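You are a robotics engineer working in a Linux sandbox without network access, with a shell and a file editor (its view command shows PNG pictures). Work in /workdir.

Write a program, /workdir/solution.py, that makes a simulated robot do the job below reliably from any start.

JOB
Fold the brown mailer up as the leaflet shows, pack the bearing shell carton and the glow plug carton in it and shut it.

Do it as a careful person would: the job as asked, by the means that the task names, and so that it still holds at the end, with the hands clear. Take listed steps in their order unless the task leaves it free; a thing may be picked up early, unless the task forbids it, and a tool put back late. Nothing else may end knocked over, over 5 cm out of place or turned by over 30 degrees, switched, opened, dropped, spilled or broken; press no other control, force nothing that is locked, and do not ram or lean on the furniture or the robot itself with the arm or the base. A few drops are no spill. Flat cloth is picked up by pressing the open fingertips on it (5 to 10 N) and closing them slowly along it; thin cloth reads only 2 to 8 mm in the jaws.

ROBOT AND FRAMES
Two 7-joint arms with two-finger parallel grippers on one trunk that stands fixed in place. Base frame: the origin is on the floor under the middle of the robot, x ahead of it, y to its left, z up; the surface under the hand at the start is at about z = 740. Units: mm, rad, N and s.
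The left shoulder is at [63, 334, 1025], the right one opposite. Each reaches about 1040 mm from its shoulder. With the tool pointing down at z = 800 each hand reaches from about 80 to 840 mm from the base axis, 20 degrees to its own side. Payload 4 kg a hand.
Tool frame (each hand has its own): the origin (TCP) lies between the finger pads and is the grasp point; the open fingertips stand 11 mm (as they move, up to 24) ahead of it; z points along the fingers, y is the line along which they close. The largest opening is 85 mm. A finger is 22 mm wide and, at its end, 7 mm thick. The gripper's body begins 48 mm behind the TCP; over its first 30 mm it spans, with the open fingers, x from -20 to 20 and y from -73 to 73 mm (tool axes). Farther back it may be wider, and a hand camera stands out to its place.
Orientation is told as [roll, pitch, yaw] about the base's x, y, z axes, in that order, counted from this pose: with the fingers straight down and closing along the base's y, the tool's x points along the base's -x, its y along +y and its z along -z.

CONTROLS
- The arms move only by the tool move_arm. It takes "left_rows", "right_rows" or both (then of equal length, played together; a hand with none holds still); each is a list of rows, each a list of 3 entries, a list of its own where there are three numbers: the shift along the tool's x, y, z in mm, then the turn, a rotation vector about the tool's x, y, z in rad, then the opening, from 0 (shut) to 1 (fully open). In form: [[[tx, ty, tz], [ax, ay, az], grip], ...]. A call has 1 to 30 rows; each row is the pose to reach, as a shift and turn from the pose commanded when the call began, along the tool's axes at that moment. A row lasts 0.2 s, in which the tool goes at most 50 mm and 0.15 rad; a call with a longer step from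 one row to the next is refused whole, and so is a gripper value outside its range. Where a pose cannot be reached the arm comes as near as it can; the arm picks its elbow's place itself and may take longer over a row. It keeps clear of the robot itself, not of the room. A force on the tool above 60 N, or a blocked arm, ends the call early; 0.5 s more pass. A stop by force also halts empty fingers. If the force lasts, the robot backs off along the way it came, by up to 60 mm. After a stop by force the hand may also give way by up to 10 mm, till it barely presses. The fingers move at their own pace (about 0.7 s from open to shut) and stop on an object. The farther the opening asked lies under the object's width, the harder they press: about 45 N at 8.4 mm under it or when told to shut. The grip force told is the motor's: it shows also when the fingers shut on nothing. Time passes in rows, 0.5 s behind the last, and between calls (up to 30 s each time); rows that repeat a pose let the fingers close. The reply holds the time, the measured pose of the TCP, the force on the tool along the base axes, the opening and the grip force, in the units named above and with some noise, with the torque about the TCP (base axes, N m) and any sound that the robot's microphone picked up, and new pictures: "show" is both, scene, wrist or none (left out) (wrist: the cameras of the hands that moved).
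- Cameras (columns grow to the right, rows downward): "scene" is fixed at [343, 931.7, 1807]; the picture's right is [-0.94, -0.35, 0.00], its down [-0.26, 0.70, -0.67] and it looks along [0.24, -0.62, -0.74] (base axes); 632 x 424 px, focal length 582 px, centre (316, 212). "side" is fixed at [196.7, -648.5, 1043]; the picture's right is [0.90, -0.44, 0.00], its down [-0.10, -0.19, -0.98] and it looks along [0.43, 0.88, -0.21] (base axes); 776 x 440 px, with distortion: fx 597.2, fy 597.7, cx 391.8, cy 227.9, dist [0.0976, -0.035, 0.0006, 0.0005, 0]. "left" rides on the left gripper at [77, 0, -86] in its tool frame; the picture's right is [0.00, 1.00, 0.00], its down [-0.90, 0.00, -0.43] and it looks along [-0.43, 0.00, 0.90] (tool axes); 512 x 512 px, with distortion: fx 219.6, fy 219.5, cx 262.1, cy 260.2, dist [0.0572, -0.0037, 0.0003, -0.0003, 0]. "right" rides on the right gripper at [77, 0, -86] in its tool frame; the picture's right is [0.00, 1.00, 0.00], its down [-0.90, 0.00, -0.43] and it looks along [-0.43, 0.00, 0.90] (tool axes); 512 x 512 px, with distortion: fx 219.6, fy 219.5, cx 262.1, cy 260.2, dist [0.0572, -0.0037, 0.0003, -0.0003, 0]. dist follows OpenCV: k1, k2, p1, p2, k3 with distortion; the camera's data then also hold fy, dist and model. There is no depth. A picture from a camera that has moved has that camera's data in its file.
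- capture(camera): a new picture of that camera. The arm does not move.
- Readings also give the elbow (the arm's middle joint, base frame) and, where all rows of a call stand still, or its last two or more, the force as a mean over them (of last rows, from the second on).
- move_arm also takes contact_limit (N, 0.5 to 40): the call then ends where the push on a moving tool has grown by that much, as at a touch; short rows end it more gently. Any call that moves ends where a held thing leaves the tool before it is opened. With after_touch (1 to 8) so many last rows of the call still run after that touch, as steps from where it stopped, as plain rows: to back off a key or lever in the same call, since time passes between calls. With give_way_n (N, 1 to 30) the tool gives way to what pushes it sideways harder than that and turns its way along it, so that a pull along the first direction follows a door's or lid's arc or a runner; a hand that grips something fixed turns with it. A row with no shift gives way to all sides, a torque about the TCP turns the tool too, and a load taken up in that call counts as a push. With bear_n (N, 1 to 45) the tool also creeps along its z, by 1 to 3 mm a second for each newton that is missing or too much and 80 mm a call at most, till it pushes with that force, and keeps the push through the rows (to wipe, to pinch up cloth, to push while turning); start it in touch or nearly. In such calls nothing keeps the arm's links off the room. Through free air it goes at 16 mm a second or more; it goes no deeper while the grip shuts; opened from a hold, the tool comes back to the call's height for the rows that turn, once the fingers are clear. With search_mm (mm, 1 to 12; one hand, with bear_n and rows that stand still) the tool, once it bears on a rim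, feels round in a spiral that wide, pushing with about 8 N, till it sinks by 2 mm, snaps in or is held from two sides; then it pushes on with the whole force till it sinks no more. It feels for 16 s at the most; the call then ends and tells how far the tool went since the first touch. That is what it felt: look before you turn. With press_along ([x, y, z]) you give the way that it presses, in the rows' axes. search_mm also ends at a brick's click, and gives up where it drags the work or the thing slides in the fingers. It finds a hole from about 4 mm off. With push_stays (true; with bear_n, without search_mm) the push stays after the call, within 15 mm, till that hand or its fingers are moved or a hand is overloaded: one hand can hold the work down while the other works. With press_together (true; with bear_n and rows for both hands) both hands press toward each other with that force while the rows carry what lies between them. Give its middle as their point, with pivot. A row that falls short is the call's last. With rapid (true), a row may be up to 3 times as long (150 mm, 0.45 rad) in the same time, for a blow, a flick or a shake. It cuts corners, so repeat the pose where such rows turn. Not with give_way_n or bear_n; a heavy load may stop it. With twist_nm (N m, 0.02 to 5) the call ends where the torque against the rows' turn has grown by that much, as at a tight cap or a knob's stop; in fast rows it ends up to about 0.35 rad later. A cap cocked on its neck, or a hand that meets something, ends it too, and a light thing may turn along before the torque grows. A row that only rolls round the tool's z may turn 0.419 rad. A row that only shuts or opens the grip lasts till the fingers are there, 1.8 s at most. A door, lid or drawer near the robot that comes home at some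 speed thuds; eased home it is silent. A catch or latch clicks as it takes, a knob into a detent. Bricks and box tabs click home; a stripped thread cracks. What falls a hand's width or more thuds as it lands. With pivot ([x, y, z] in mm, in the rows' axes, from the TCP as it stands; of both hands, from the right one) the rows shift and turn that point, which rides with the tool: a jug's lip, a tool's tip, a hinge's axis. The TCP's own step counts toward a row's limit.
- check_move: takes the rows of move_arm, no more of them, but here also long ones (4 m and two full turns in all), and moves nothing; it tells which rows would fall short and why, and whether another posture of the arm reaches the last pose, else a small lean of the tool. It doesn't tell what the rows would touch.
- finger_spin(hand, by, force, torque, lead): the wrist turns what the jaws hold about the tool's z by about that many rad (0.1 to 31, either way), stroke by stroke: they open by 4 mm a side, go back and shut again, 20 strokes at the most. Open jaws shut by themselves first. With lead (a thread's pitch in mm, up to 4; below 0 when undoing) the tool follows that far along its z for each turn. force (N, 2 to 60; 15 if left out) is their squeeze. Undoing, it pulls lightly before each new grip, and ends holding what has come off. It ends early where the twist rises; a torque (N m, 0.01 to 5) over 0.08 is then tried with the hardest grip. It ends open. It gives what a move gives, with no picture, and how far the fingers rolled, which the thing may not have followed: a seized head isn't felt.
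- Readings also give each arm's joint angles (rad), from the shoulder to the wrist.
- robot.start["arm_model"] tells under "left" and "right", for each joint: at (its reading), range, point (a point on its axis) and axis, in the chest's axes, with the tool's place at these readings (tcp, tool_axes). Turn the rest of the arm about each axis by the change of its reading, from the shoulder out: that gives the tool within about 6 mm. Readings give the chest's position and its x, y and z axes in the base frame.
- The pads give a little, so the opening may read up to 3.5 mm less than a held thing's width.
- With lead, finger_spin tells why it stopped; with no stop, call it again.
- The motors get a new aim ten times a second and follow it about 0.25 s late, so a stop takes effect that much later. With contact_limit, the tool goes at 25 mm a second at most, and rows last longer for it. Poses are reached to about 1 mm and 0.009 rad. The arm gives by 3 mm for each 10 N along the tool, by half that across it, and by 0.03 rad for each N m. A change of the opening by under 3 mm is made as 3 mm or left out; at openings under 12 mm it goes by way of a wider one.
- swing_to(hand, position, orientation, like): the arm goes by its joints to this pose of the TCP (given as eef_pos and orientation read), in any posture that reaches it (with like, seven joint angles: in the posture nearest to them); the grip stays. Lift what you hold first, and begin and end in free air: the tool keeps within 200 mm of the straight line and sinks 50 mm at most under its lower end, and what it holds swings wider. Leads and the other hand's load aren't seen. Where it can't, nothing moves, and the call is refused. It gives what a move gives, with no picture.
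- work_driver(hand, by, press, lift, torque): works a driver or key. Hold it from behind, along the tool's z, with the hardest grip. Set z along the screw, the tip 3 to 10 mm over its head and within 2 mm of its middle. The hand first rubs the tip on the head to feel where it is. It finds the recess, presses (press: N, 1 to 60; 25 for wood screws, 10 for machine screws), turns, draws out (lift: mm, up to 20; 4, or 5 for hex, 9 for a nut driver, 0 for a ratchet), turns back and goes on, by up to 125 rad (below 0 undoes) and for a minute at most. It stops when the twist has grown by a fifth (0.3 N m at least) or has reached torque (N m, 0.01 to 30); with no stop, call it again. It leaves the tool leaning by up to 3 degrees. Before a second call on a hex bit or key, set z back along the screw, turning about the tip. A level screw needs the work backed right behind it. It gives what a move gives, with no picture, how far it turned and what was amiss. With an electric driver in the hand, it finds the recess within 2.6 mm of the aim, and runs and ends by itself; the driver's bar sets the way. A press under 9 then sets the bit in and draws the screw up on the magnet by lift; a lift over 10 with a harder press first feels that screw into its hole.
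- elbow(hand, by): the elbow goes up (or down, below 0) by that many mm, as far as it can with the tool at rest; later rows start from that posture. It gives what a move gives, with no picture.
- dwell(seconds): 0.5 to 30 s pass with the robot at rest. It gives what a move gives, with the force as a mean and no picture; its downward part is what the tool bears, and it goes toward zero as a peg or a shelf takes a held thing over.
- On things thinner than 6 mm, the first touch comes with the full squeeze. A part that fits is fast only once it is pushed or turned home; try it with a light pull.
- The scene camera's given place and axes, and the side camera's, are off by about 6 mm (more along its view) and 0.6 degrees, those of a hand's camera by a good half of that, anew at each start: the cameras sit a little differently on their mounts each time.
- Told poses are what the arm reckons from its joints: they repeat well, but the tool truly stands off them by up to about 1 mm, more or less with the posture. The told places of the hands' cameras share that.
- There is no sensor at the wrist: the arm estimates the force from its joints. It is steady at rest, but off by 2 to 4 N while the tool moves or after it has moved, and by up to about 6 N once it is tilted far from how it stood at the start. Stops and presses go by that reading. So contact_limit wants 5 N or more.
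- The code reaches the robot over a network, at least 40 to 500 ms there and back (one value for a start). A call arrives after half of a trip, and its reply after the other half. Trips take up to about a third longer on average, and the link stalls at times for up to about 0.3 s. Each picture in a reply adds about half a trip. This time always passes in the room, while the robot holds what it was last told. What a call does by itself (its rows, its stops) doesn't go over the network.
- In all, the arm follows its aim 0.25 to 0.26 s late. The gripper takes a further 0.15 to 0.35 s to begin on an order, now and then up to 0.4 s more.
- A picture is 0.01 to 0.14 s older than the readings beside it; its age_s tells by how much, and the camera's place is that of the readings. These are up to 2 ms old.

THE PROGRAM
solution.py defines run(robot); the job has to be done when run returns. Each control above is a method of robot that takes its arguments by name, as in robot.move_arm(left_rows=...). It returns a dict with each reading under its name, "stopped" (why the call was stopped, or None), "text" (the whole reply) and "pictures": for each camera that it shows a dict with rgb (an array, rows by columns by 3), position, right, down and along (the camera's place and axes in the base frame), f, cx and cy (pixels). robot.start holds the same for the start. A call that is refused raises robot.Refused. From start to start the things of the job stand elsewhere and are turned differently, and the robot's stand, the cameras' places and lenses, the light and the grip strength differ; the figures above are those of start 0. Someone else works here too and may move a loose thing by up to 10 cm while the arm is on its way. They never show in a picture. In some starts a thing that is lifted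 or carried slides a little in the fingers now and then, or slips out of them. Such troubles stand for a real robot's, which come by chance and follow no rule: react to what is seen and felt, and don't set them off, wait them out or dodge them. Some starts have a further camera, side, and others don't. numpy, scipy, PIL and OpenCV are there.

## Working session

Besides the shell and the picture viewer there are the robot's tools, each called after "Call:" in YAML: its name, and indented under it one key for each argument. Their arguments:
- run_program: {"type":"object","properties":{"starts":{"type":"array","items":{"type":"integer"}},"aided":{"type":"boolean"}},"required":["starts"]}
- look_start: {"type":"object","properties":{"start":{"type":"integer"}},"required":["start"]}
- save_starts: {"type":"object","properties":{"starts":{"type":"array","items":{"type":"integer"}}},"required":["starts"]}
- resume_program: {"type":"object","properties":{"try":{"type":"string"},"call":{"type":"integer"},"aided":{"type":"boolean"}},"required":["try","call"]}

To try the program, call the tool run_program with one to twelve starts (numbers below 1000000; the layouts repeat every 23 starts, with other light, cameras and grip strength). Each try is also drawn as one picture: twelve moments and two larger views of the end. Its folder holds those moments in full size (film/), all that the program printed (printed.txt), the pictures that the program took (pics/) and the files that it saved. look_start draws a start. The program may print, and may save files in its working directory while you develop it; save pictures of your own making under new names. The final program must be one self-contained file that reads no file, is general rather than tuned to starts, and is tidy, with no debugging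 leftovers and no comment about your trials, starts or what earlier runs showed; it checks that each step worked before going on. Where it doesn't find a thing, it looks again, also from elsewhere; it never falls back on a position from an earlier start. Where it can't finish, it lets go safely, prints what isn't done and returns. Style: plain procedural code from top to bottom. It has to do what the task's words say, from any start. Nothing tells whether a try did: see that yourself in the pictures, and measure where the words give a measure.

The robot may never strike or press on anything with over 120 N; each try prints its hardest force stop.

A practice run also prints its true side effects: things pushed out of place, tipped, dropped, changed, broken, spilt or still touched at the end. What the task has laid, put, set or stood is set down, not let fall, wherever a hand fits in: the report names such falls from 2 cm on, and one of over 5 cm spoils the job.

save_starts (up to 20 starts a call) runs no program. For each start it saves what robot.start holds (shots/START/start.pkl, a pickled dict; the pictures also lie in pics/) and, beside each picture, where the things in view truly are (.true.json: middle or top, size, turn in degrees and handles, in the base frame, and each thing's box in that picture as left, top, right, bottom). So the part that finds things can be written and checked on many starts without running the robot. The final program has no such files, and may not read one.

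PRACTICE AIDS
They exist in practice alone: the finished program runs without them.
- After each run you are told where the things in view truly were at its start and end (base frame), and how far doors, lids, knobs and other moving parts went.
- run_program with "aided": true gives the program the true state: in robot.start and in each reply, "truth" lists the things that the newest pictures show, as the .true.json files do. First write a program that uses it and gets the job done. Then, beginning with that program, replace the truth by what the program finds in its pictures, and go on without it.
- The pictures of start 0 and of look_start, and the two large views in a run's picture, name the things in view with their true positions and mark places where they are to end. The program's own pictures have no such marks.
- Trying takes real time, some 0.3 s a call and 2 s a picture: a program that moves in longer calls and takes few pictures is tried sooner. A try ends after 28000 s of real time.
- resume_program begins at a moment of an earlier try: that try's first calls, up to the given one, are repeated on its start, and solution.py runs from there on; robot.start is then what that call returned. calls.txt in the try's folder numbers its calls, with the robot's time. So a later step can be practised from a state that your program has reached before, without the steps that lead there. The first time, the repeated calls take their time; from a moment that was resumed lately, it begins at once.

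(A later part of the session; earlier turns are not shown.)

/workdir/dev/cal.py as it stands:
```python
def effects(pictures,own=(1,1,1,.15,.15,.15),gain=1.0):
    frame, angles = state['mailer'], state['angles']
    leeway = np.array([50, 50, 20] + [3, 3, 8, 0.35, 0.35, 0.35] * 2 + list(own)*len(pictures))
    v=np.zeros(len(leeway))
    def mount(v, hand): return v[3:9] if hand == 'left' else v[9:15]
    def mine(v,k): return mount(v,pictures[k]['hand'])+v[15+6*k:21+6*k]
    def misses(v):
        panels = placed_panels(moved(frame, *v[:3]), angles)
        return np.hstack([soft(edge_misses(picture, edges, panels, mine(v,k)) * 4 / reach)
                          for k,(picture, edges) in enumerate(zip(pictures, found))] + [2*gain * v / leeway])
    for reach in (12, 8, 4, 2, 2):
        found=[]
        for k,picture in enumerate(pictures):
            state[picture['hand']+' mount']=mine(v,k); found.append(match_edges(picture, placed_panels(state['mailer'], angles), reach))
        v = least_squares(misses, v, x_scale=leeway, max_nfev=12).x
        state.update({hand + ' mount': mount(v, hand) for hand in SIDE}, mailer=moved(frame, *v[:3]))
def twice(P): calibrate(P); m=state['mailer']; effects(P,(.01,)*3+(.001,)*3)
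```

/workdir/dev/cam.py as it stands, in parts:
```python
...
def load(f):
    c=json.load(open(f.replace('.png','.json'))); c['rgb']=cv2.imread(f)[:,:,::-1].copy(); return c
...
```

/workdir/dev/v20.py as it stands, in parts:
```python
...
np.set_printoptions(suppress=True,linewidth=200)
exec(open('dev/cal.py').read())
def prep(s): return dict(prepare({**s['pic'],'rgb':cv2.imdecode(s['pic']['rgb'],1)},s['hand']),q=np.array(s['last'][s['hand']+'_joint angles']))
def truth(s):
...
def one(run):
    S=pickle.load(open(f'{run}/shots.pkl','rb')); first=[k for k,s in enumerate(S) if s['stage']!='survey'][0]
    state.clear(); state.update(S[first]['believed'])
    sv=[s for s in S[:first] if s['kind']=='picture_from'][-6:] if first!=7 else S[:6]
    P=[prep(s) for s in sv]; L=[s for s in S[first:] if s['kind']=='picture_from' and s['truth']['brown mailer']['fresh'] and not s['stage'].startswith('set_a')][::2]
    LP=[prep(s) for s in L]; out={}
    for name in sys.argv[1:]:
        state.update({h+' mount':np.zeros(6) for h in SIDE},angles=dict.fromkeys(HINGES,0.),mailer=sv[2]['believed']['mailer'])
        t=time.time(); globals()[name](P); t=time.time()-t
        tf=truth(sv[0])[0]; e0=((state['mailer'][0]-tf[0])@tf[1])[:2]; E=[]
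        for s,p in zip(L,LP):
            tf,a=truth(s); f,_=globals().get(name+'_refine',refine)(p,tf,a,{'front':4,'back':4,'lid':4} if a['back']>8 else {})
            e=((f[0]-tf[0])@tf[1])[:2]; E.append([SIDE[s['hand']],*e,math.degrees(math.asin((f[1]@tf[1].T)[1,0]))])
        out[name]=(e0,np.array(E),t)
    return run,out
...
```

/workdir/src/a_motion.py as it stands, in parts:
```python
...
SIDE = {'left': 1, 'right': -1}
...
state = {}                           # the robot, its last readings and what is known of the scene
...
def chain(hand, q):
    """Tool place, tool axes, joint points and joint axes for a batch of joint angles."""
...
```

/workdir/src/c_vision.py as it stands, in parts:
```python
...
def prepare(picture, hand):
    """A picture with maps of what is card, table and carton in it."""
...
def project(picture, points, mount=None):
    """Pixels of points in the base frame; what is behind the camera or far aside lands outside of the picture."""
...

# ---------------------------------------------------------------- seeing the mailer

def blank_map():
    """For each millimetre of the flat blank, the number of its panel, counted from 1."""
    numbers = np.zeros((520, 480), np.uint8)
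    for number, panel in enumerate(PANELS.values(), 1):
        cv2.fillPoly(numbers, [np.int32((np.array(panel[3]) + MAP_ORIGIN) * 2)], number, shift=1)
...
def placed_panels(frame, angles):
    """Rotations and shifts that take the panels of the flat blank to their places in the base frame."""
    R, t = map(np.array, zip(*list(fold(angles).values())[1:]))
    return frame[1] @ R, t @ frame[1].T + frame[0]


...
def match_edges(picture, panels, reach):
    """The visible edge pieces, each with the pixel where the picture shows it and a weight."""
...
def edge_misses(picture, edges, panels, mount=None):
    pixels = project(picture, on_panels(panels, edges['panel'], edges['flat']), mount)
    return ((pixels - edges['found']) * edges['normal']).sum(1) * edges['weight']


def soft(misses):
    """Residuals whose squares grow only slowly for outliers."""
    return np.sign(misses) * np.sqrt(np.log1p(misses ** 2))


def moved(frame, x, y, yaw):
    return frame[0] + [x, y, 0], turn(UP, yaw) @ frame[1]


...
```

```bash
cd /workdir && cat >> dev/cal.py <<'E'
state_robot=None
class _R: pass
def with_chain(picture):
    if 'hinges' not in picture:
        state['robot']=_R(); state['robot'].start=START
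        _,_,p,h=chain(picture['hand'],picture['q'][None]); picture['points'],picture['hinges']=p[0],h[0]
    return picture
START=pickle.load(open('shots/0/start.pkl','rb'))
def camera_of(picture, mount=None):
    mount = state[picture['hand'] + ' mount'] if mount is None else mount
    R = np.array([picture['right'], picture['down'], picture['along']])
    position = picture['position'] + mount[:3] @ R
    Q = Rotation.from_rotvec(np.radians(mount[3:6])).as_matrix() @ R
    if len(mount)>6:
        with_chain(picture); spins=np.radians(mount[6:,None])*picture['hinges']
        position=position+np.cross(spins,position-picture['points']).sum(0); Q=Q@Rotation.from_rotvec(-spins.sum(0)).as_matrix()
    return position,Q
def joints(pictures,sig=[.05,.05,.05,.07,.1,.12,.1],k=2):
    frame, angles = state['mailer'], state['angles']
    leeway = np.array([50, 50, 20] + ([3, 3, 8, 0.35, 0.35, 0.35]+list(sig)) * 2); v=np.zeros(len(leeway))
    def mount(v, hand): return v[3:16] if hand == 'left' else v[16:]
    def misses(v):
        panels = placed_panels(moved(frame, *v[:3]), angles)
        return np.hstack([soft(edge_misses(picture, edges, panels, mount(v, picture['hand'])) * 4 / reach)
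                          for picture, edges in zip(pictures, found)] + [k * v / leeway])
    for reach in (12, 8, 4, 2, 2):
        found = [match_edges(picture, placed_panels(state['mailer'], angles), reach) for picture in pictures]
        v = least_squares(misses, v, x_scale=leeway, max_nfev=12).x
        state.update({hand + ' mount': mount(v, hand) for hand in SIDE}, mailer=moved(frame, *v[:3]))
    if os.environ.get('V'): print(np.round(v[9:16],2),np.round(v[22:],2))
def joints4(P): joints(P,k=4)
def j6(P): joints(P,sig=[.001]*5+[.15,.001])
E
ls shots | head -3; time V=1 python dev/v20.py joints | cut -c1-150;  python dev/v20.py joints4 j6
```

```text
0
1
10
[ 0.02 -0.02  0.    0.02 -0.07  0.04  0.01] [ 0.01 -0.04  0.02  0.02 -0.05  0.14 -0.02]
[ 0.04  0.02  0.06 -0.01 -0.04  0.02  0.01] [ 0.03  0.02  0.02 -0.05 -0.14  0.03  0.01]
[ 0.02  0.02  0.06 -0.03 -0.02 -0.08 -0.02] [ 0.02  0.03  0.06  0.02 -0.07  0.06  0.01]
[ 0.04 -0.    0.06  0.   -0.    0.04 -0.02] [ 0.03  0.    0.04 -0.02 -0.07  0.04  0.02]
[ 0.05  0.05  0.08  0.    0.02 -0.    0.01] [ 0.04  0.04  0.03 -0.02 -0.08  0.01 -0.02]
[ 0.01 -0.01  0.04 -0.05 -0.01 -0.    0.01] [ 0.02 -0.01  0.02  0.04 -0.14  0.08  0.03]
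[ 0.05 -0.01  0.06 -0.01 -0.11 -0.06 -0.  ] [ 0.04 -0.    0.03 -0.05 -0.1   0.04  0.02]
[ 0.02  0.01  0.04  0.02  0.04 -0.05  0.04] [ 0.01  0.01  0.07  0.02 -0.08  0.02  0.01]
[ 0.04  0.    0.07 -0.   -0.05  0.05 -0.02] [ 0.03  0.01  0.03 -0.02 -0.07  0.09  0.02]
[ 0.05  0.01  0.05 -0.01 -0.02 -0.1   0.02] [ 0.04  0.02  0.03 -0.01 -0.1   0.01  0.  ]
048_start1    |  0.4  0.8 L-0.3 -0.7 R-0.7  4.5
048_start14   |  0.5  0.1 L-0.8 -1.8 R-0.1  1.7
048_start18   | -1.3 -0.2 L-2.1 -0.8 R-2.7  0.1
048_start2    |  0.7 -0.4 L 1.2 -2.1 R 0.6  1.6
048_start4    |  1.4  0.3 L 1.1 -1.3 R 0.6  1.9
048_start5    |  1.0  0.7 L 0.6 -0.8 R 0.8  2.7
048_start6    | -0.2 -0.5 L-0.9 -1.6 R-0.4  0.1
048_start7    |  1.3 -0.5 L-0.2 -1.7 R 0.4  1.5
057_start10   |  0.1  0.6 L-0.4 -0.9 R-1.5  1.5
057_start11   |  0.9  1.1 L 1.6 -0.6 R 0.3  2.6
057_start15   | -0.5  0.0 L-1.2 -0.2 R-0.2  1.9
057_start16   |  0.2  0.4 L 0.5 -2.0 R-0.0  2.1
057_start17   |  0.1 -0.9 L-0.7 -1.5 R-0.4  1.1
057_start19   | -0.1 -0.3 L-1.5 -1.4 R-0.9  1.6
057_start21   |  0.9  0.2 L 0.3 -0.7 R-0.3  1.7
057_start22   | -0.4  1.6 L-0.7 -0.4 R-1.3  1.7
057_start8    | -1.1 -0.0 L-2.3 -0.3 R-1.6  1.1
057_start9    |  1.5  0.2 L 0.3 -1.5 R 0.7  2.5
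062_start236  |  0.7  0.4 L 0.4 -2.2 R-0.4  2.4
062_start242  |  0.6  0.2 L-0.9 -0.6 R-0.6  0.2
062_start259  |  0.1  0.9 L-0.2 -0.5 R-0.3  3.1
joints survey mean [0.3 0.2] rms [0.8  0.62] looks mean X, sY -0.31 -1.4 rms [1.29 1.81 0.38] max [4.7 5.2 1.5] t 2.6
048_start1    |  0.6  0.8 L-0.4 -0.2 R-0.8  3.3 |  1.5  0.6 L 0.7 -0.3 R 0.5  6.7
048_start14   |  1.0  0.0 L-0.4 -1.8 R-0.1  1.2 |  1.5  0.1 L 0.6 -2.1 R-0.4 -0.8
048_start18   | -1.2 -0.4 L-1.9 -1.2 R-2.6 -0.1 | -1.4 -0.6 L-4.0  0.2 R-3.8 -1.7
048_start2    |  1.6 -0.6 L 1.5 -2.5 R 1.3  1.1 |  2.2 -0.7 L 1.5 -2.5 R 1.1 -0.6
048_start4    |  1.7  0.2 L 1.5 -1.3 R 0.7  1.0 |  1.7  0.2 L 1.4 -1.3 R 0.4 -0.1
048_start5    |  1.5  1.1 L 1.6 -0.8 R 1.0  2.5 |  1.8  1.1 L 2.1 -1.0 R 1.1  2.2
048_start6    |  0.4 -0.3 L-0.3 -1.5 R 0.1  0.3 |  0.4 -0.4 L-1.5 -0.1 R-1.2 -2.6
048_start7    |  1.3 -0.3 L 0.2 -1.8 R 0.1  0.9 |  1.5 -0.6 L 0.1 -2.0 R 0.3  0.2
057_start10   |  0.5  0.5 L 0.0 -1.1 R-1.3  1.3 |  0.4  0.4 L-0.8 -0.5 R-2.4 -0.7
057_start11   |  1.0  0.7 L 1.7 -1.0 R 0.3  1.8 |  1.2  0.7 L 2.3 -1.1 R-0.1  0.7
057_start15   | -0.0  0.5 L-0.3 -0.2 R-0.2  1.6 |  0.6  0.5 L 0.7 -0.8 R 0.1  1.0
057_start16   |  0.5  0.6 L 0.7 -2.1 R-0.2  1.3 |  0.9  0.7 L 1.8 -2.6 R-1.2 -2.1
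057_start17   | -0.1 -1.0 L-0.6 -1.7 R-0.7  0.4 |  0.9 -1.8 L-0.3 -1.5 R 2.0  3.2
057_start19   |  0.2 -0.1 L-1.0 -1.6 R-0.8  1.0 |  0.3 -0.5 L-2.6  0.1 R-1.3 -1.2
057_start21   |  1.1  0.2 L 0.7 -0.6 R-0.2  1.5 |  1.4  0.1 L 0.9 -0.8 R 0.5  2.2
057_start22   | -0.3  1.6 L-0.6 -0.7 R-1.1  1.4 |  0.6  1.5 L 1.9 -1.9 R-0.4  2.4
057_start8    | -0.7  0.1 L-1.7 -0.4 R-1.4  0.7 | -1.3 -0.1 L-4.1  1.0 R-3.8 -3.2
057_start9    |  1.7  0.4 L 0.6 -1.4 R 0.7  2.0 |  2.5  0.3 L 0.9 -1.5 R 1.7  2.1
062_start236  |  1.6  0.5 L 1.1 -2.6 R 0.5  3.0 |  2.1  0.8 L 2.8 -4.1 R-1.0 -1.8
062_start242  |  0.9  0.3 L-0.4 -0.8 R-0.3 -0.3 |  0.9  0.2 L-0.9 -0.4 R-1.4 -3.1
062_start259  |  1.0  1.2 L 0.9 -0.8 R 0.4  3.5 |  1.8  1.5 L 1.9 -0.5 R 2.5  6.6
joints4 survey mean [0.7 0.3] rms [1.05 0.65] looks mean X, sY -0.01 -1.3 rms [1.25 1.69 0.38] max [3.8 4.  1.5] t 3.0
j6 survey mean [1.  0.2] rms [1.42 0.79] looks mean X, sY 0.05 -0.85 rms [2.18 2.47 0.39] max [8.  7.4 1.6] t 3.2
real	0m53.300s
user	1m41.377s
sys	0m0.921s
```

```bash
cd /workdir; ./lg 062_start242 355 378; grep -n "left the tool" runs/0[456]*/log.txt | awk -F: '{print $1}' | sort | uniq -c
```

```text
#355 left: 5 l tip [-15.0, 216.7, 65.6] F [-1.2, -1.3, -1.8] gap 34.3 TROUBLE pack glow Trouble('the left hand was stopped on its way') Traceback (most recent call last): File "solution.py", line 1538, in staged try: old(*a) ~~~^^^^ File "solution.py", line 1389, in pack carry(HAND[s], name, pick_up(HAND[s], name, way_on), True) ~~~~~^^^^^^^^^^^^^^^^^^^^^^^^^^^^^^^^^^^^^^^^^^^^^^^^^^^^^ File "solution.py", line 1322, in carry move_freely(hand, [key], step=25) ~~~~~~~~~~~^^^^^^^^^^^^^^^^^^^^^^ File "solution.py", line 216, in move_freely raise Trouble('the %s hand was stopped on its way' % hand) <run_path>.Trouble: the left hand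 was stopped on its way 
#357 left: 5 l tip [-15.0, 216.7, 65.6] F [-1.2, -1.4, -1.6] gap 34.3
#358 left: 3 l tip [-15.5, 217.1, 136.4] F [-0.4, -1.0, -2.3] gap 34.3
#359 left: 6 l tip [-16.2, 216.1, 266.6] F [-0.2, -0.6, 0.2] gap 34.3
#360 left: 4 l tip [-18.8, 295.1, 357.4] F [-0.8, -1.5, -1.0] gap 34.3
#361 swing_to hand: right,  rating 0.5 r tip [7.5, -116.4, 423.3] F [-2.4, 2.1, 0.6] gap 62.3
#362 right: 3 r tip [-16.9, -148.1, 341.6] F [-1.2, 1.3, 1.7] gap 85.0
#363 dwell seconds: 0.5 l tip [-18.8, 295.0, 357.7] F [-2.7, -0.7, 0.0] gap 34.3 r tip [-16.6, -148.2, 342.7] F [-1.0, 1.6, 1.3] gap 85.0
#365 right: 3 r tip [6.1, -120.3, 428.4] F [-1.6, 1.3, 0.7] gap 85.0 FIT 33 picture_from err [-0.1, -0.1, -0.2] sup [0.95, 0.0] moved 1
#366 swing_to hand: left,  rating 0.23672802094946843 l tip [-20.7, 296.1, 357.7] F [-1.4, 0.8, -0.5] gap 34.3
#367 left: 4 l tip [-16.1, 180.9, 409.3] F [0.7, -0.3, -1.8] gap 84.7
#368 dwell seconds: 0.5 l tip [-16.0, 181.1, 409.1] F [-0.6, -0.4, -2.1] gap 84.7 r tip [5.7, -120.9, 428.5] F [-2.8, 1.3, 0.8] gap 85.0
#370 left: 4 l tip [-19.6, 295.4, 370.9] F [-1.8, -2.3, -1.5] gap 84.7 BEGIN pack glow 370
#371 swing_to hand: left,  rating 0.3753771492814648 l tip [-20.8, 296.1, 370.7] F [0.7, -0.1, -0.8] gap 84.7
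#372 left: 3 l tip [-12.9, 252.5, 287.6] F [-0.3, 0.2, -0.3] gap 52.1
#373 left: 6 l tip [-12.7, 252.1, 78.3] F [-0.6, -1.2, 0.2] gap 52.1
#374 dwell seconds: 0.5 l tip [-12.6, 252.2, 78.7] F [-0.7, -1.2, 0.2] gap 52.1 r tip [6.0, -120.6, 428.5] F [-3.8, 0.8, 0.7] gap 85.0
#376 left: 2 l tip [-16.8, 252.2, 38.8] F [-1.7, -1.5, -1.3] gap 52.1
#377 left: 4, contact_limit: 8 l tip [-16.2, 253.5, 8.2] F [0.4, -1.5, -0.1] gap 52.1
#378 left: 5 l tip [-16.0, 253.6, 4.8] F [0.8, -1.4, -0.3] gap 23.4
      1 runs/040_start14/log.txt
      1 runs/041_start14/log.txt
      3 runs/042_start0/log.txt
      3 runs/043_start0/log.txt
      1 runs/043_start1/log.txt
      3 runs/043_start12/log.txt
      4 runs/043_start13/log.txt
      5 runs/043_start18/log.txt
      4 runs/043_start20/log.txt
      4 runs/043_start3/log.txt
      1 runs/043_start6/log.txt
      1 runs/044_start18/log.txt
      5 runs/045_start18/log.txt
      2 runs/046_start18/log.txt
      3 runs/047_start18/log.txt
      1 runs/048_start1/log.txt
      3 runs/048_start14/log.txt
      2 runs/048_start18/log.txt
      5 runs/048_start2/log.txt
      3 runs/048_start4/log.txt
      1 runs/048_start5/log.txt
      5 runs/048_start6/log.txt
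      2 runs/048_start7/log.txt
      1 runs/050_start6/log.txt
      1 runs/056_start5/log.txt
      4 runs/057_start10/log.txt
      3 runs/057_start11/log.txt
      1 runs/057_start15/log.txt
      2 runs/057_start16/log.txt
      1 runs/057_start17/log.txt
      3 runs/057_start19/log.txt
      2 runs/057_start21/log.txt
      3 runs/057_start22/log.txt
      2 runs/057_start8/log.txt
      2 runs/057_start9/log.txt
      2 runs/062_start236/log.txt
      1 runs/062_start242/log.txt
      1 runs/062_start259/log.txt
```

```bash
cd /workdir && ./lg 062_start242 338 354; grep -n "^#35[0-5]" runs/062_start242/log.txt | cut -c1-330; for f in runs/048*/log.txt runs/057*/log.txt runs/062*/log.txt; do awk -v f=$f '/^BEGIN/{s=$2" "$3} /left the tool/{ if (s ~ /pack|set_aside/) print f, s, substr($0,1,200)}' $f; done
```

```text
#339 right: 6 r tip [-36.3, -28.6, 278.5] F [-0.2, 0.8, 0.5] gap 62.3
#340 right: 8 r tip [-15.8, -304.2, 363.1] F [-0.3, 2.1, 0.1] gap 62.3
#342 swing_to hand: left,  rating 0.29801907326167965 l tip [-20.7, 296.6, 370.5] F [0.0, -0.6, -1.9] gap 84.7
#343 left: 6 l tip [67.3, 462.8, 287.2] F [0.2, -2.7, 0.5] gap 52.1
#344 left: 6 l tip [68.8, 461.3, 79.0] F [-0.4, 0.2, 0.2] gap 52.1
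#345 dwell seconds: 0.5 l tip [68.6, 461.4, 79.5] F [0.0, -0.1, 0.1] gap 52.1 r tip [-15.8, -304.2, 363.1] F [-0.3, 1.5, 0.6] gap 62.3
#347 left: 2 l tip [63.3, 465.2, 38.2] F [-0.8, -1.7, -1.3] gap 52.1
#348 left: 3, contact_limit: 8 l tip [63.4, 465.8, 8.6] F [-0.4, -0.5, -1.2] gap 52.1
#349 left: 5 l tip [63.4, 465.8, 5.1] F [-0.7, -0.7, -1.0] gap 23.4
#350 left: 1 l tip [63.2, 465.9, 20.3] F [0.3, -1.0, -2.4] gap 23.4
#351 left: 1 l tip [63.3, 466.1, 20.2] F [-0.4, -0.2, -2.2] gap 23.4
#352 left: 4 l tip [-14.5, 465.7, 19.6] F [-0.2, -0.3, -1.7] gap 23.4
#353 left: 8 l tip [-15.7, 269.5, 20.4] F [-0.6, 1.1, -0.1] gap 23.4
#354 left: 5 stopped in row 4 (left hand): the held thing left the tool; the commanded pose is now the measured one l tip [-15.1, 216.6, 64.8] F [-1.1, -1.4, -1.7] gap 20.3
789:#350 move_arm t=808.9 {'left_rows': 1} 
791:#351 move_arm t=809.7 {'left_rows': 1} 
793:#352 move_arm t=811.2 {'left_rows': 4} 
795:#353 move_arm t=813.4 {'left_rows': 8} 
797:#354 move_arm t=814.7 {'left_rows': 5} stopped in row 4 (left hand): the held thing left the tool; the commanded pose is now the measured one
799:#355 move_arm t=816.8 {'left_rows': 5} 
runs/048_start2/log.txt set_aside bear #48 move_arm t=112.5 {'right_rows': 8} stopped in row 8 (right hand): the held thing left the tool; the commanded pose is now the measured one
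runs/057_start10/log.txt set_aside bear #46 move_arm t=121.7 {'right_rows': 5} stopped in row 5 (right hand): the held thing left the tool; the commanded pose is now the measured one
runs/057_start10/log.txt set_aside bear #47 move_arm t=123.5 {'right_rows': 1} stopped in row 1 (right hand): the held thing left the tool; the commanded pose is now the measured one
runs/062_start242/log.txt pack glow #354 move_arm t=814.7 {'left_rows': 5} stopped in row 4 (left hand): the held thing left the tool; the commanded pose is now the measured one
```

```bash
cd /workdir && cp -r src dev/old/src_061 && grep -n "mount" src/*.py | cut -c1-190; grep -n "prepare(" src/*.py dev/watch.py dev/o6.py dev/v17.py | cut -c1-160
```

```text
src/c_vision.py:47:def camera_of(picture, mount=None):
src/c_vision.py:48:    """Place and axes (rows) of the camera, corrected for how it sits on its mount."""
src/c_vision.py:49:    mount = state[picture['hand'] + ' mount'] if mount is None else mount
src/c_vision.py:51:    return picture['position'] + mount[:3] @ R, Rotation.from_rotvec(np.radians(mount[3:])).as_matrix() @ R
src/c_vision.py:54:def project(picture, points, mount=None):
src/c_vision.py:56:    position, R = camera_of(picture, mount)
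src/c_vision.py:196:def edge_misses(picture, edges, panels, mount=None):
src/c_vision.py:197:    pixels = project(picture, on_panels(panels, edges['panel'], edges['flat']), mount)
src/c_vision.py:266:    """From several views of the flat blank: its place, and how each camera sits on its mount."""
src/c_vision.py:270:    def mount(v, hand):
src/c_vision.py:275:        return np.hstack([soft(edge_misses(picture, edges, panels, mount(v, picture['hand'])) * 4 / reach)
src/c_vision.py:281:        state.update({hand + ' mount': mount(v, hand) for hand in SIDE}, mailer=moved(frame, *v[:3]))
src/d_looks.py:104:    state.update({hand + ' mount': np.zeros(6) for hand in SIDE})
src/c_vision.py:32:def prepare(picture, hand):
src/d_looks.py:13:    return prepare(state['robot'].capture(camera=hand)['pictures'][hand], hand)
dev/v17.py:10:    p=prepare({**s['pic'],'rgb':rgb},s['hand'])
```

```bash
cd /workdir && python - <<'E'
import re
def sub(f,a,b,n=1):
    s=open(f).read(); assert s.count(a)>=1,(f,a); open(f,'w').write(s.replace(a,b))
f='src/c_vision.py'
sub(f,'''def camera_of(picture, mount=None):
    """Place and axes (rows) of the camera, corrected for how it sits on its mount."""
    mount = state[picture['hand'] + ' mount'] if mount is None else mount
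    R = np.array([picture['right'], picture['down'], picture['along']])
    return picture['position'] + mount[:3] @ R, Rotation.from_rotvec(np.radians(mount[3:])).as_matrix() @ R
''','''def camera_of(picture, bias=None):
    """Place and axes (rows) of the camera, corrected for how it sits on its mount and for errors of the joints."""
    bias = state[picture['hand'] + ' bias'] if bias is None else bias
    R, joints = np.array([picture['right'], picture['down'], picture['along']]), np.radians(bias[6:])
    return (picture['position'] + bias[:3] @ R + joints @ picture['levers'],
            Rotation.from_rotvec(np.radians(bias[3:6]) - R @ (joints @ picture['hinges'])).as_matrix() @ R)
''')
sub(f,'def project(picture, points, mount=None)','def project(picture, points, bias=None)')
sub(f,'camera_of(picture, mount)','camera_of(picture, bias)')
sub(f,'def edge_misses(picture, edges, panels, mount=None)','def edge_misses(picture, edges, panels, bias=None)')
sub(f,"edges['flat']), mount)","edges['flat']), bias)")
sub(f,'''    """From several views of the flat blank: its place, and how each camera sits on its mount."""
    frame, angles, v = state['mailer'], state['angles'], np.zeros(15)
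    leeway = np.array([50, 50, 20] + [3, 3, 8, 0.35, 0.35, 0.35] * 2)

    def mount(v, hand):
        return v[3:9] if hand == 'left' else v[9:]
''','''    """From several views of the flat blank: its place, and the bias of each camera."""
    leeway = np.array([50, 50, 20, *USUAL_BIAS, *USUAL_BIAS])
    frame, angles, v = state['mailer'], state['angles'], np.zeros(len(leeway))

    def bias(v, hand):
        return v[3:].reshape(2, -1)[int(hand == 'right')]
''')
sub(f,"mount(v, picture['hand'])) * 4 / reach)\n                          for picture, edges in zip(pictures, found)] + [2 * v / leeway])","bias(v, picture['hand'])) * 4 / reach)\n                          for picture, edges in zip(pictures, found)] + [4 * v / leeway])")
sub(f,"{hand + ' mount': mount(v, hand) for hand in SIDE}","{hand + ' bias': bias(v, hand) for hand in SIDE}")
f='src/d_looks.py'
sub(f,"{hand + ' mount': np.zeros(6) for hand in SIDE}","{hand + ' bias': np.zeros(len(USUAL_BIAS)) for hand in SIDE}")
sub(f,'''    return prepare(state['robot'].capture(camera=hand)['pictures'][hand], hand)
''','''    _, _, (points,), (hinges,) = chain(hand, np.array([state['last'][hand + '_joint angles']]))
    picture = state['robot'].capture(camera=hand)['pictures'][hand]
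    return prepare(dict(picture, hinges=hinges, levers=np.cross(hinges, picture['position'] - points)), hand)
''')
E
grep -n "TABLE_COLOUR =" -B3 -A3 src/*.py; head -8 src/c_vision.py
```

```text
src/b_mailer.py-35-PANEL_MIDDLE = np.array([CORNERS[CORNER_PANEL == number].mean(0) for number in range(len(PANELS))])
src/b_mailer.py-36-EAR = {1: 'back ear', -1: 'front ear'}
src/b_mailer.py-37-MAP_ORIGIN = (150, 260)
src/b_mailer.py:38:TABLE_COLOUR = (-0.10, 0.14)         # log of red to green and of green to blue
src/b_mailer.py-39-
src/b_mailer.py-40-
src/b_mailer.py-41-def fold(angles):


# ---------------------------------------------------------------- pictures

def colour_logs(rgb):
    logs = np.log(rgb + 4)
    return logs[..., 0] - logs[..., 1], logs[..., 1] - logs[..., 2]
```

```bash
cd /workdir && python - <<'E'
def sub(f,a,b):
    s=open(f).read(); assert s.count(a)==1,(f,a); open(f,'w').write(s.replace(a,b))
sub('src/b_mailer.py',"MAP_ORIGIN = (150, 260)\nTABLE_COLOUR = (-0.10, 0.14)         # log of red to green and of green to blue\n","")
sub('src/c_vision.py',"pictures\n\ndef colour_logs","""pictures

TABLE_COLOUR = (-0.10, 0.14)         # log of red to green and of green to blue
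# By how much a camera's told pose is usually off: its shift and turn on the mount, then each joint of its arm.
USUAL_BIAS = (3, 3, 8, 0.35, 0.35, 0.35, 0.05, 0.05, 0.05, 0.07, 0.1, 0.12, 0.1)


def colour_logs""")
sub('src/c_vision.py',"seeing the mailer\n\ndef blank_map","""seeing the mailer

MAP_ORIGIN = (150, 260)


def blank_map""")
s=open('dev/v20.py').read()
s=s.replace("def prep(s): return dict(prepare({**s['pic'],'rgb':cv2.imdecode(s['pic']['rgb'],1)},s['hand']),q=np.array(s['last'][s['hand']+'_joint angles']))",
"""class _R: start=pickle.load(open('shots/0/start.pkl','rb'))
def prep(s):
    state['robot']=_R; _,_,(pt,),(h,)=chain(s['hand'],np.array([s['last'][s['hand']+'_joint angles']]))
    return prepare({**s['pic'],'rgb':cv2.imdecode(s['pic']['rgb'],1),'hinges':h,'levers':np.cross(h,s['pic']['position']-pt)},s['hand'])""").replace("h+' mount':np.zeros(6)","h+' bias':np.zeros(13)").replace("exec(open('dev/cal.py').read())","")
open('dev/v21.py','w').write(s)
E
./fin; python dev/v21.py calibrate | tail -5; python - <<'E'
import pickle,numpy as np
for n in (0,1,18,100):
    s=pickle.load(open(f'/workdir/shots/{n}/start.pkl','rb')); print(n,s['chest position'],np.round(s['chest axes'],4).tolist())
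E
```

```text
final ok
057_start9    |  1.6  0.4 L 0.6 -1.4 R 0.6  2.0
062_start236  |  1.7  0.5 L 1.1 -2.6 R 0.5  3.0
062_start242  |  0.9  0.3 L-0.4 -0.8 R-0.4 -0.3
062_start259  |  0.9  1.2 L 0.9 -0.8 R 0.4  3.5
calibrate survey mean [0.7 0.3] rms [1.03 0.65] looks mean X, sY -0.01 -1.31 rms [1.24 1.69 0.38] max [3.8 4.  1.5] t 2.6
0 [-0.2, 0.0, 1024.8] [[1.0, -0.0002, 0.0], [0.0002, 1.0, 0.0], [0.0, 0.0, 1.0]]
1 [0.1, 0.0, 1024.7] [[1.0, -0.0002, 0.0], [0.0002, 1.0, 0.0], [0.0, 0.0, 1.0]]
18 [0.1, 0.0, 1024.8] [[1.0, -0.0002, 0.0], [0.0002, 1.0, 0.0], [0.0, 0.0, 1.0]]
100 [0.1, -0.1, 1024.8] [[1.0, -0.0002, 0.0], [0.0002, 1.0, 0.0], [0.0, 0.0, 1.0]]
```

```bash
cd /workdir; python -c "print([(n,n%23) for n in [468,469,470,471,475,476,477,479,480,481,482,466]])"; grep -c "Spy\|log(" solution.py; wc -l solution.py
```

```text
[(468, 8), (469, 9), (470, 10), (471, 11), (475, 15), (476, 16), (477, 17), (479, 19), (480, 20), (481, 21), (482, 22), (466, 6)]
1
1461 solution.py
```

Call:
run_program:
  starts: [468,469,470,471,475,476,477,479,480,481,482,466]
  aided: false

```text
start 468: the program ran to its end; ended at 1239 s after 501 calls; force stops 0; side effects: none; picture: runs/063_start468/film.png
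truly, at the start (base frame, mm): brown mailer middle [567.0, 106.0, 741.0], turned -90.0 degrees; bearing shell carton middle [465.0, -208.0, 750.0], turned -160.0 degrees; brown mailer inside top [571.0, 106.0, 743.0], turned -90.0 degrees; glow plug carton middle [691.0, 356.0, 751.0], turned 164.0 degrees; brown mailer right front ear middle [470.0, -22.0, 741.0], turned to -0.0 degrees (shut 90.0, open 0.0); brown mailer right wall top middle [566.0, -69.0, 741.0], turned to 0.0 degrees (shut 90.0, open 0.0); brown mailer right outer wall middle [566.0, -31.0, 741.0], turned to 0.0 degrees (shut 90.0, open 0.0); brown mailer right inner wall middle [566.0, -106.0, 741.0], turned to 0.0 degrees (shut 90.0, open 0.0); brown mailer front wall middle [469.0, 107.0, 741.0], turned to 0.0 degrees (shut 90.0, open 0.0); brown mailer right back ear middle [663.0, -23.0, 741.0], turned to 0.0 degrees (shut 90.0, open 0.0); brown mailer back wall middle [665.0, 106.0, 741.0], turned to -0.0 degrees (shut 90.0, open 0.0); brown mailer left front ear middle [471.0, 235.0, 741.0], turned to -0.0 degrees (shut 90.0, open 0.0); brown mailer right lid wing middle [762.0, -12.0, 741.0], turned to 0.0 degrees (shut 90.0, open 0.0); brown mailer left outer wall middle [568.0, 244.0, 741.0], turned to 0.0 degrees (shut 90.0, open 0.0); brown mailer lid middle [761.0, 105.0, 741.0], turned to -0.0 degrees (shut 90.0, open 0.0); brown mailer left wall top middle [568.0, 281.0, 741.0], turned to 0.0 degrees (shut 90.0, open 0.0)
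truly, at the end (base frame, mm): brown mailer middle [432.0, -26.0, 741.0], turned -104.0 degrees; bearing shell carton middle [432.0, -52.0, 753.0], turned 166.0 degrees; brown mailer inside top [436.0, -27.0, 743.0], turned -104.0 degrees; glow plug carton middle [449.0, 18.0, 754.0], turned 167.0 degrees; brown mailer right wall top middle [409.0, -124.0, 810.0], turned to 88.3 degrees (shut 90.0, open 0.0); brown mailer right lid wing middle [412.0, -114.0, 782.0], turned to 94.8 degrees (shut 90.0, open 0.0); brown mailer right outer wall middle [408.0, -127.0, 776.0], turned to 89.6 degrees (shut 90.0, open 0.0); brown mailer right inner wall middle [410.0, -120.0, 776.0], turned to 91.1 degrees (shut 90.0, open 0.0); brown mailer right back ear middle [442.0, -132.0, 774.0], turned to 89.6 degrees (shut 90.0, open 0.0); brown mailer lid middle [433.0, -27.0, 807.0], turned to 91.2 degrees (shut 90.0, open 0.0); brown mailer right front ear middle [374.0, -115.0, 775.0], turned to 89.6 degrees (shut 90.0, open 0.0); brown mailer left wall top middle [456.0, 71.0, 809.0], turned to 93.0 degrees (shut 90.0, open 0.0); brown mailer back wall middle [494.0, -42.0, 776.0], turned to 90.9 degrees (shut 90.0, open 0.0); brown mailer left lid wing middle [454.0, 61.0, 782.0], turned to 94.8 degrees (shut 90.0, open 0.0); brown mailer left front ear middle [422.0, 79.0, 775.0], turned to 89.6 degrees (shut 90.0, open 0.0); brown mailer front wall middle [370.0, -11.0, 775.0], turned to 89.4 degrees (shut 90.0, open 0.0)
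truly, parts that move: brown mailer right front ear turns from 90 (shut) to 0 (open) degrees: -0 at the start, -26.9 to 143.9 on the way, 89.6 at the end; brown mailer right wall top turns from 90 (shut) to 0 (open) degrees: 0 at the start, 0 to 90 on the way, 88.3 at the end; brown mailer right outer wall turns from 90 (shut) to 0 (open) degrees: 0 at the start, 0 to 90.4 on the way, 89.6 at the end; brown mailer right inner wall turns from 90 (shut) to 0 (open) degrees: 0 at the start, 0 to 122.7 on the way, 91.1 at the end; brown mailer front wall turns from 90 (shut) to 0 (open) degrees: 0 at the start, 0 to 146.2 on the way, 89.4 at the end; brown mailer right back ear turns from 90 (shut) to 0 (open) degrees: 0 at the start, -11.4 to 146.3 on the way, 89.6 at the end; brown mailer back wall turns from 90 (shut) to 0 (open) degrees: -0 at the start, -0 to 148 on the way, 90.9 at the end; brown mailer left front ear turns from 90 (shut) to 0 (open) degrees: -0 at the start, -26.9 to 141.9 on the way, 89.6 at the end
The mailer is folded, packed and shut.

start 469: the program ran to its end; ended at 1249 s after 509 calls; force stops 0; side effects: none; picture: runs/063_start469/film.png
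truly, at the start (base frame, mm): brown mailer middle [535.0, 105.0, 741.0], turned -119.0 degrees; bearing shell carton middle [496.0, -244.0, 750.0], turned -8.0 degrees; brown mailer inside top [539.0, 103.0, 743.0], turned -119.0 degrees; glow plug carton middle [464.0, 488.0, 751.0], turned -60.0 degrees; brown mailer right inner wall middle [434.0, -80.0, 741.0], turned to 0.0 degrees (shut 90.0, open 0.0); brown mailer right wall top middle [451.0, -48.0, 741.0], turned to 0.0 degrees (shut 90.0, open 0.0); brown mailer left front ear middle [513.0, 265.0, 741.0], turned to -0.0 degrees (shut 90.0, open 0.0); brown mailer right outer wall middle [469.0, -15.0, 741.0], turned to 0.0 degrees (shut 90.0, open 0.0); brown mailer right back ear middle [558.0, -54.0, 741.0], turned to 0.0 degrees (shut 90.0, open 0.0); brown mailer left inner wall middle [637.0, 291.0, 741.0], turned to 0.0 degrees (shut 90.0, open 0.0); brown mailer right front ear middle [389.0, 39.0, 741.0], turned to -0.0 degrees (shut 90.0, open 0.0); brown mailer left wall top middle [619.0, 259.0, 741.0], turned to 0.0 degrees (shut 90.0, open 0.0); brown mailer left outer wall middle [602.0, 226.0, 741.0], turned to 0.0 degrees (shut 90.0, open 0.0); brown mailer right lid wing middle [650.0, -92.0, 741.0], turned to 0.0 degrees (shut 90.0, open 0.0); brown mailer front wall middle [450.0, 152.0, 741.0], turned to 0.0 degrees (shut 90.0, open 0.0); brown mailer back wall middle [622.0, 58.0, 741.0], turned to -0.0 degrees (shut 90.0, open 0.0)
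truly, at the end (base frame, mm): brown mailer middle [431.0, -26.0, 741.0], turned -104.0 degrees; bearing shell carton middle [430.0, -55.0, 753.0], turned -14.0 degrees; brown mailer inside top [435.0, -27.0, 743.0], turned -104.0 degrees; glow plug carton middle [445.0, 19.0, 754.0], turned -13.0 degrees; brown mailer right wall top middle [406.0, -123.0, 810.0], turned to 88.3 degrees (shut 90.0, open 0.0); brown mailer right lid wing middle [409.0, -113.0, 782.0], turned to 94.1 degrees (shut 90.0, open 0.0); brown mailer right outer wall middle [405.0, -126.0, 776.0], turned to 89.6 degrees (shut 90.0, open 0.0); brown mailer right back ear middle [440.0, -131.0, 774.0], turned to 89.6 degrees (shut 90.0, open 0.0); brown mailer right inner wall middle [407.0, -119.0, 776.0], turned to 91.1 degrees (shut 90.0, open 0.0); brown mailer lid middle [431.0, -26.0, 807.0], turned to 91.1 degrees (shut 90.0, open 0.0); brown mailer right front ear middle [372.0, -114.0, 775.0], turned to 89.6 degrees (shut 90.0, open 0.0); brown mailer left wall top middle [456.0, 71.0, 809.0], turned to 92.8 degrees (shut 90.0, open 0.0); brown mailer back wall middle [492.0, -42.0, 776.0], turned to 91.0 degrees (shut 90.0, open 0.0); brown mailer left lid wing middle [453.0, 61.0, 782.0], turned to 94.7 degrees (shut 90.0, open 0.0); brown mailer left front ear middle [421.0, 80.0, 775.0], turned to 89.6 degrees (shut 90.0, open 0.0); brown mailer left outer wall middle [456.0, 74.0, 776.0], turned to 89.6 degrees (shut 90.0, open 0.0)
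truly, parts that move: brown mailer right inner wall turns from 90 (shut) to 0 (open) degrees: 0 at the start, 0 to 121.6 on the way, 91.1 at the end; brown mailer right wall top turns from 90 (shut) to 0 (open) degrees: 0 at the start, 0 to 90 on the way, 88.3 at the end; brown mailer left front ear turns from 90 (shut) to 0 (open) degrees: -0 at the start, -23.9 to 142.8 on the way, 89.6 at the end; brown mailer right outer wall turns from 90 (shut) to 0 (open) degrees: 0 at the start, -0.8 to 90.4 on the way, 89.6 at the end; brown mailer right back ear turns from 90 (shut) to 0 (open) degrees: 0 at the start, -11 to 148 on the way, 89.6 at the end; brown mailer left inner wall turns from 90 (shut) to 0 (open) degrees: 0 at the start, 0 to 107.9 on the way, 86.6 at the end; brown mailer right front ear turns from 90 (shut) to 0 (open) degrees: -0 at the start, -23.9 to 138.8 on the way, 89.6 at the end; brown mailer left wall top turns from 90 (shut) to 0 (open) degrees: 0 at the start, 0 to 99.8 on the way, 92.8 at the end
Trouble: the right hand was stopped on its way
The mailer is folded, packed and shut.

start 470: the program ran to its end; ended at 1241 s after 500 calls; force stops 0; side effects: none; picture: runs/063_start470/film.png
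truly, at the start (base frame, mm): brown mailer middle [594.0, 78.0, 741.0], turned -67.0 degrees; bearing shell carton middle [563.0, -290.0, 750.0], turned 91.0 degrees; brown mailer inside top [598.0, 80.0, 743.0], turned -67.0 degrees; glow plug carton middle [704.0, 404.0, 751.0], turned 176.0 degrees; brown mailer right front ear middle [555.0, -78.0, 741.0], turned to -0.0 degrees (shut 90.0, open 0.0); brown mailer right wall top middle [662.0, -83.0, 741.0], turned to 0.0 degrees (shut 90.0, open 0.0); brown mailer right inner wall middle [677.0, -117.0, 741.0], turned to 0.0 degrees (shut 90.0, open 0.0); brown mailer right outer wall middle [648.0, -48.0, 741.0], turned to 0.0 degrees (shut 90.0, open 0.0); brown mailer left wall top middle [526.0, 239.0, 741.0], turned to 0.0 degrees (shut 90.0, open 0.0); brown mailer left inner wall middle [511.0, 273.0, 741.0], turned to 0.0 degrees (shut 90.0, open 0.0); brown mailer left outer wall middle [540.0, 205.0, 741.0], turned to 0.0 degrees (shut 90.0, open 0.0); brown mailer left front ear middle [455.0, 159.0, 741.0], turned to -0.0 degrees (shut 90.0, open 0.0); brown mailer front wall middle [504.0, 40.0, 741.0], turned to 0.0 degrees (shut 90.0, open 0.0); brown mailer left back ear middle [633.0, 235.0, 741.0], turned to 0.0 degrees (shut 90.0, open 0.0); brown mailer right back ear middle [733.0, -2.0, 741.0], turned to 0.0 degrees (shut 90.0, open 0.0); brown mailer back wall middle [684.0, 117.0, 741.0], turned to -0.0 degrees (shut 90.0, open 0.0)
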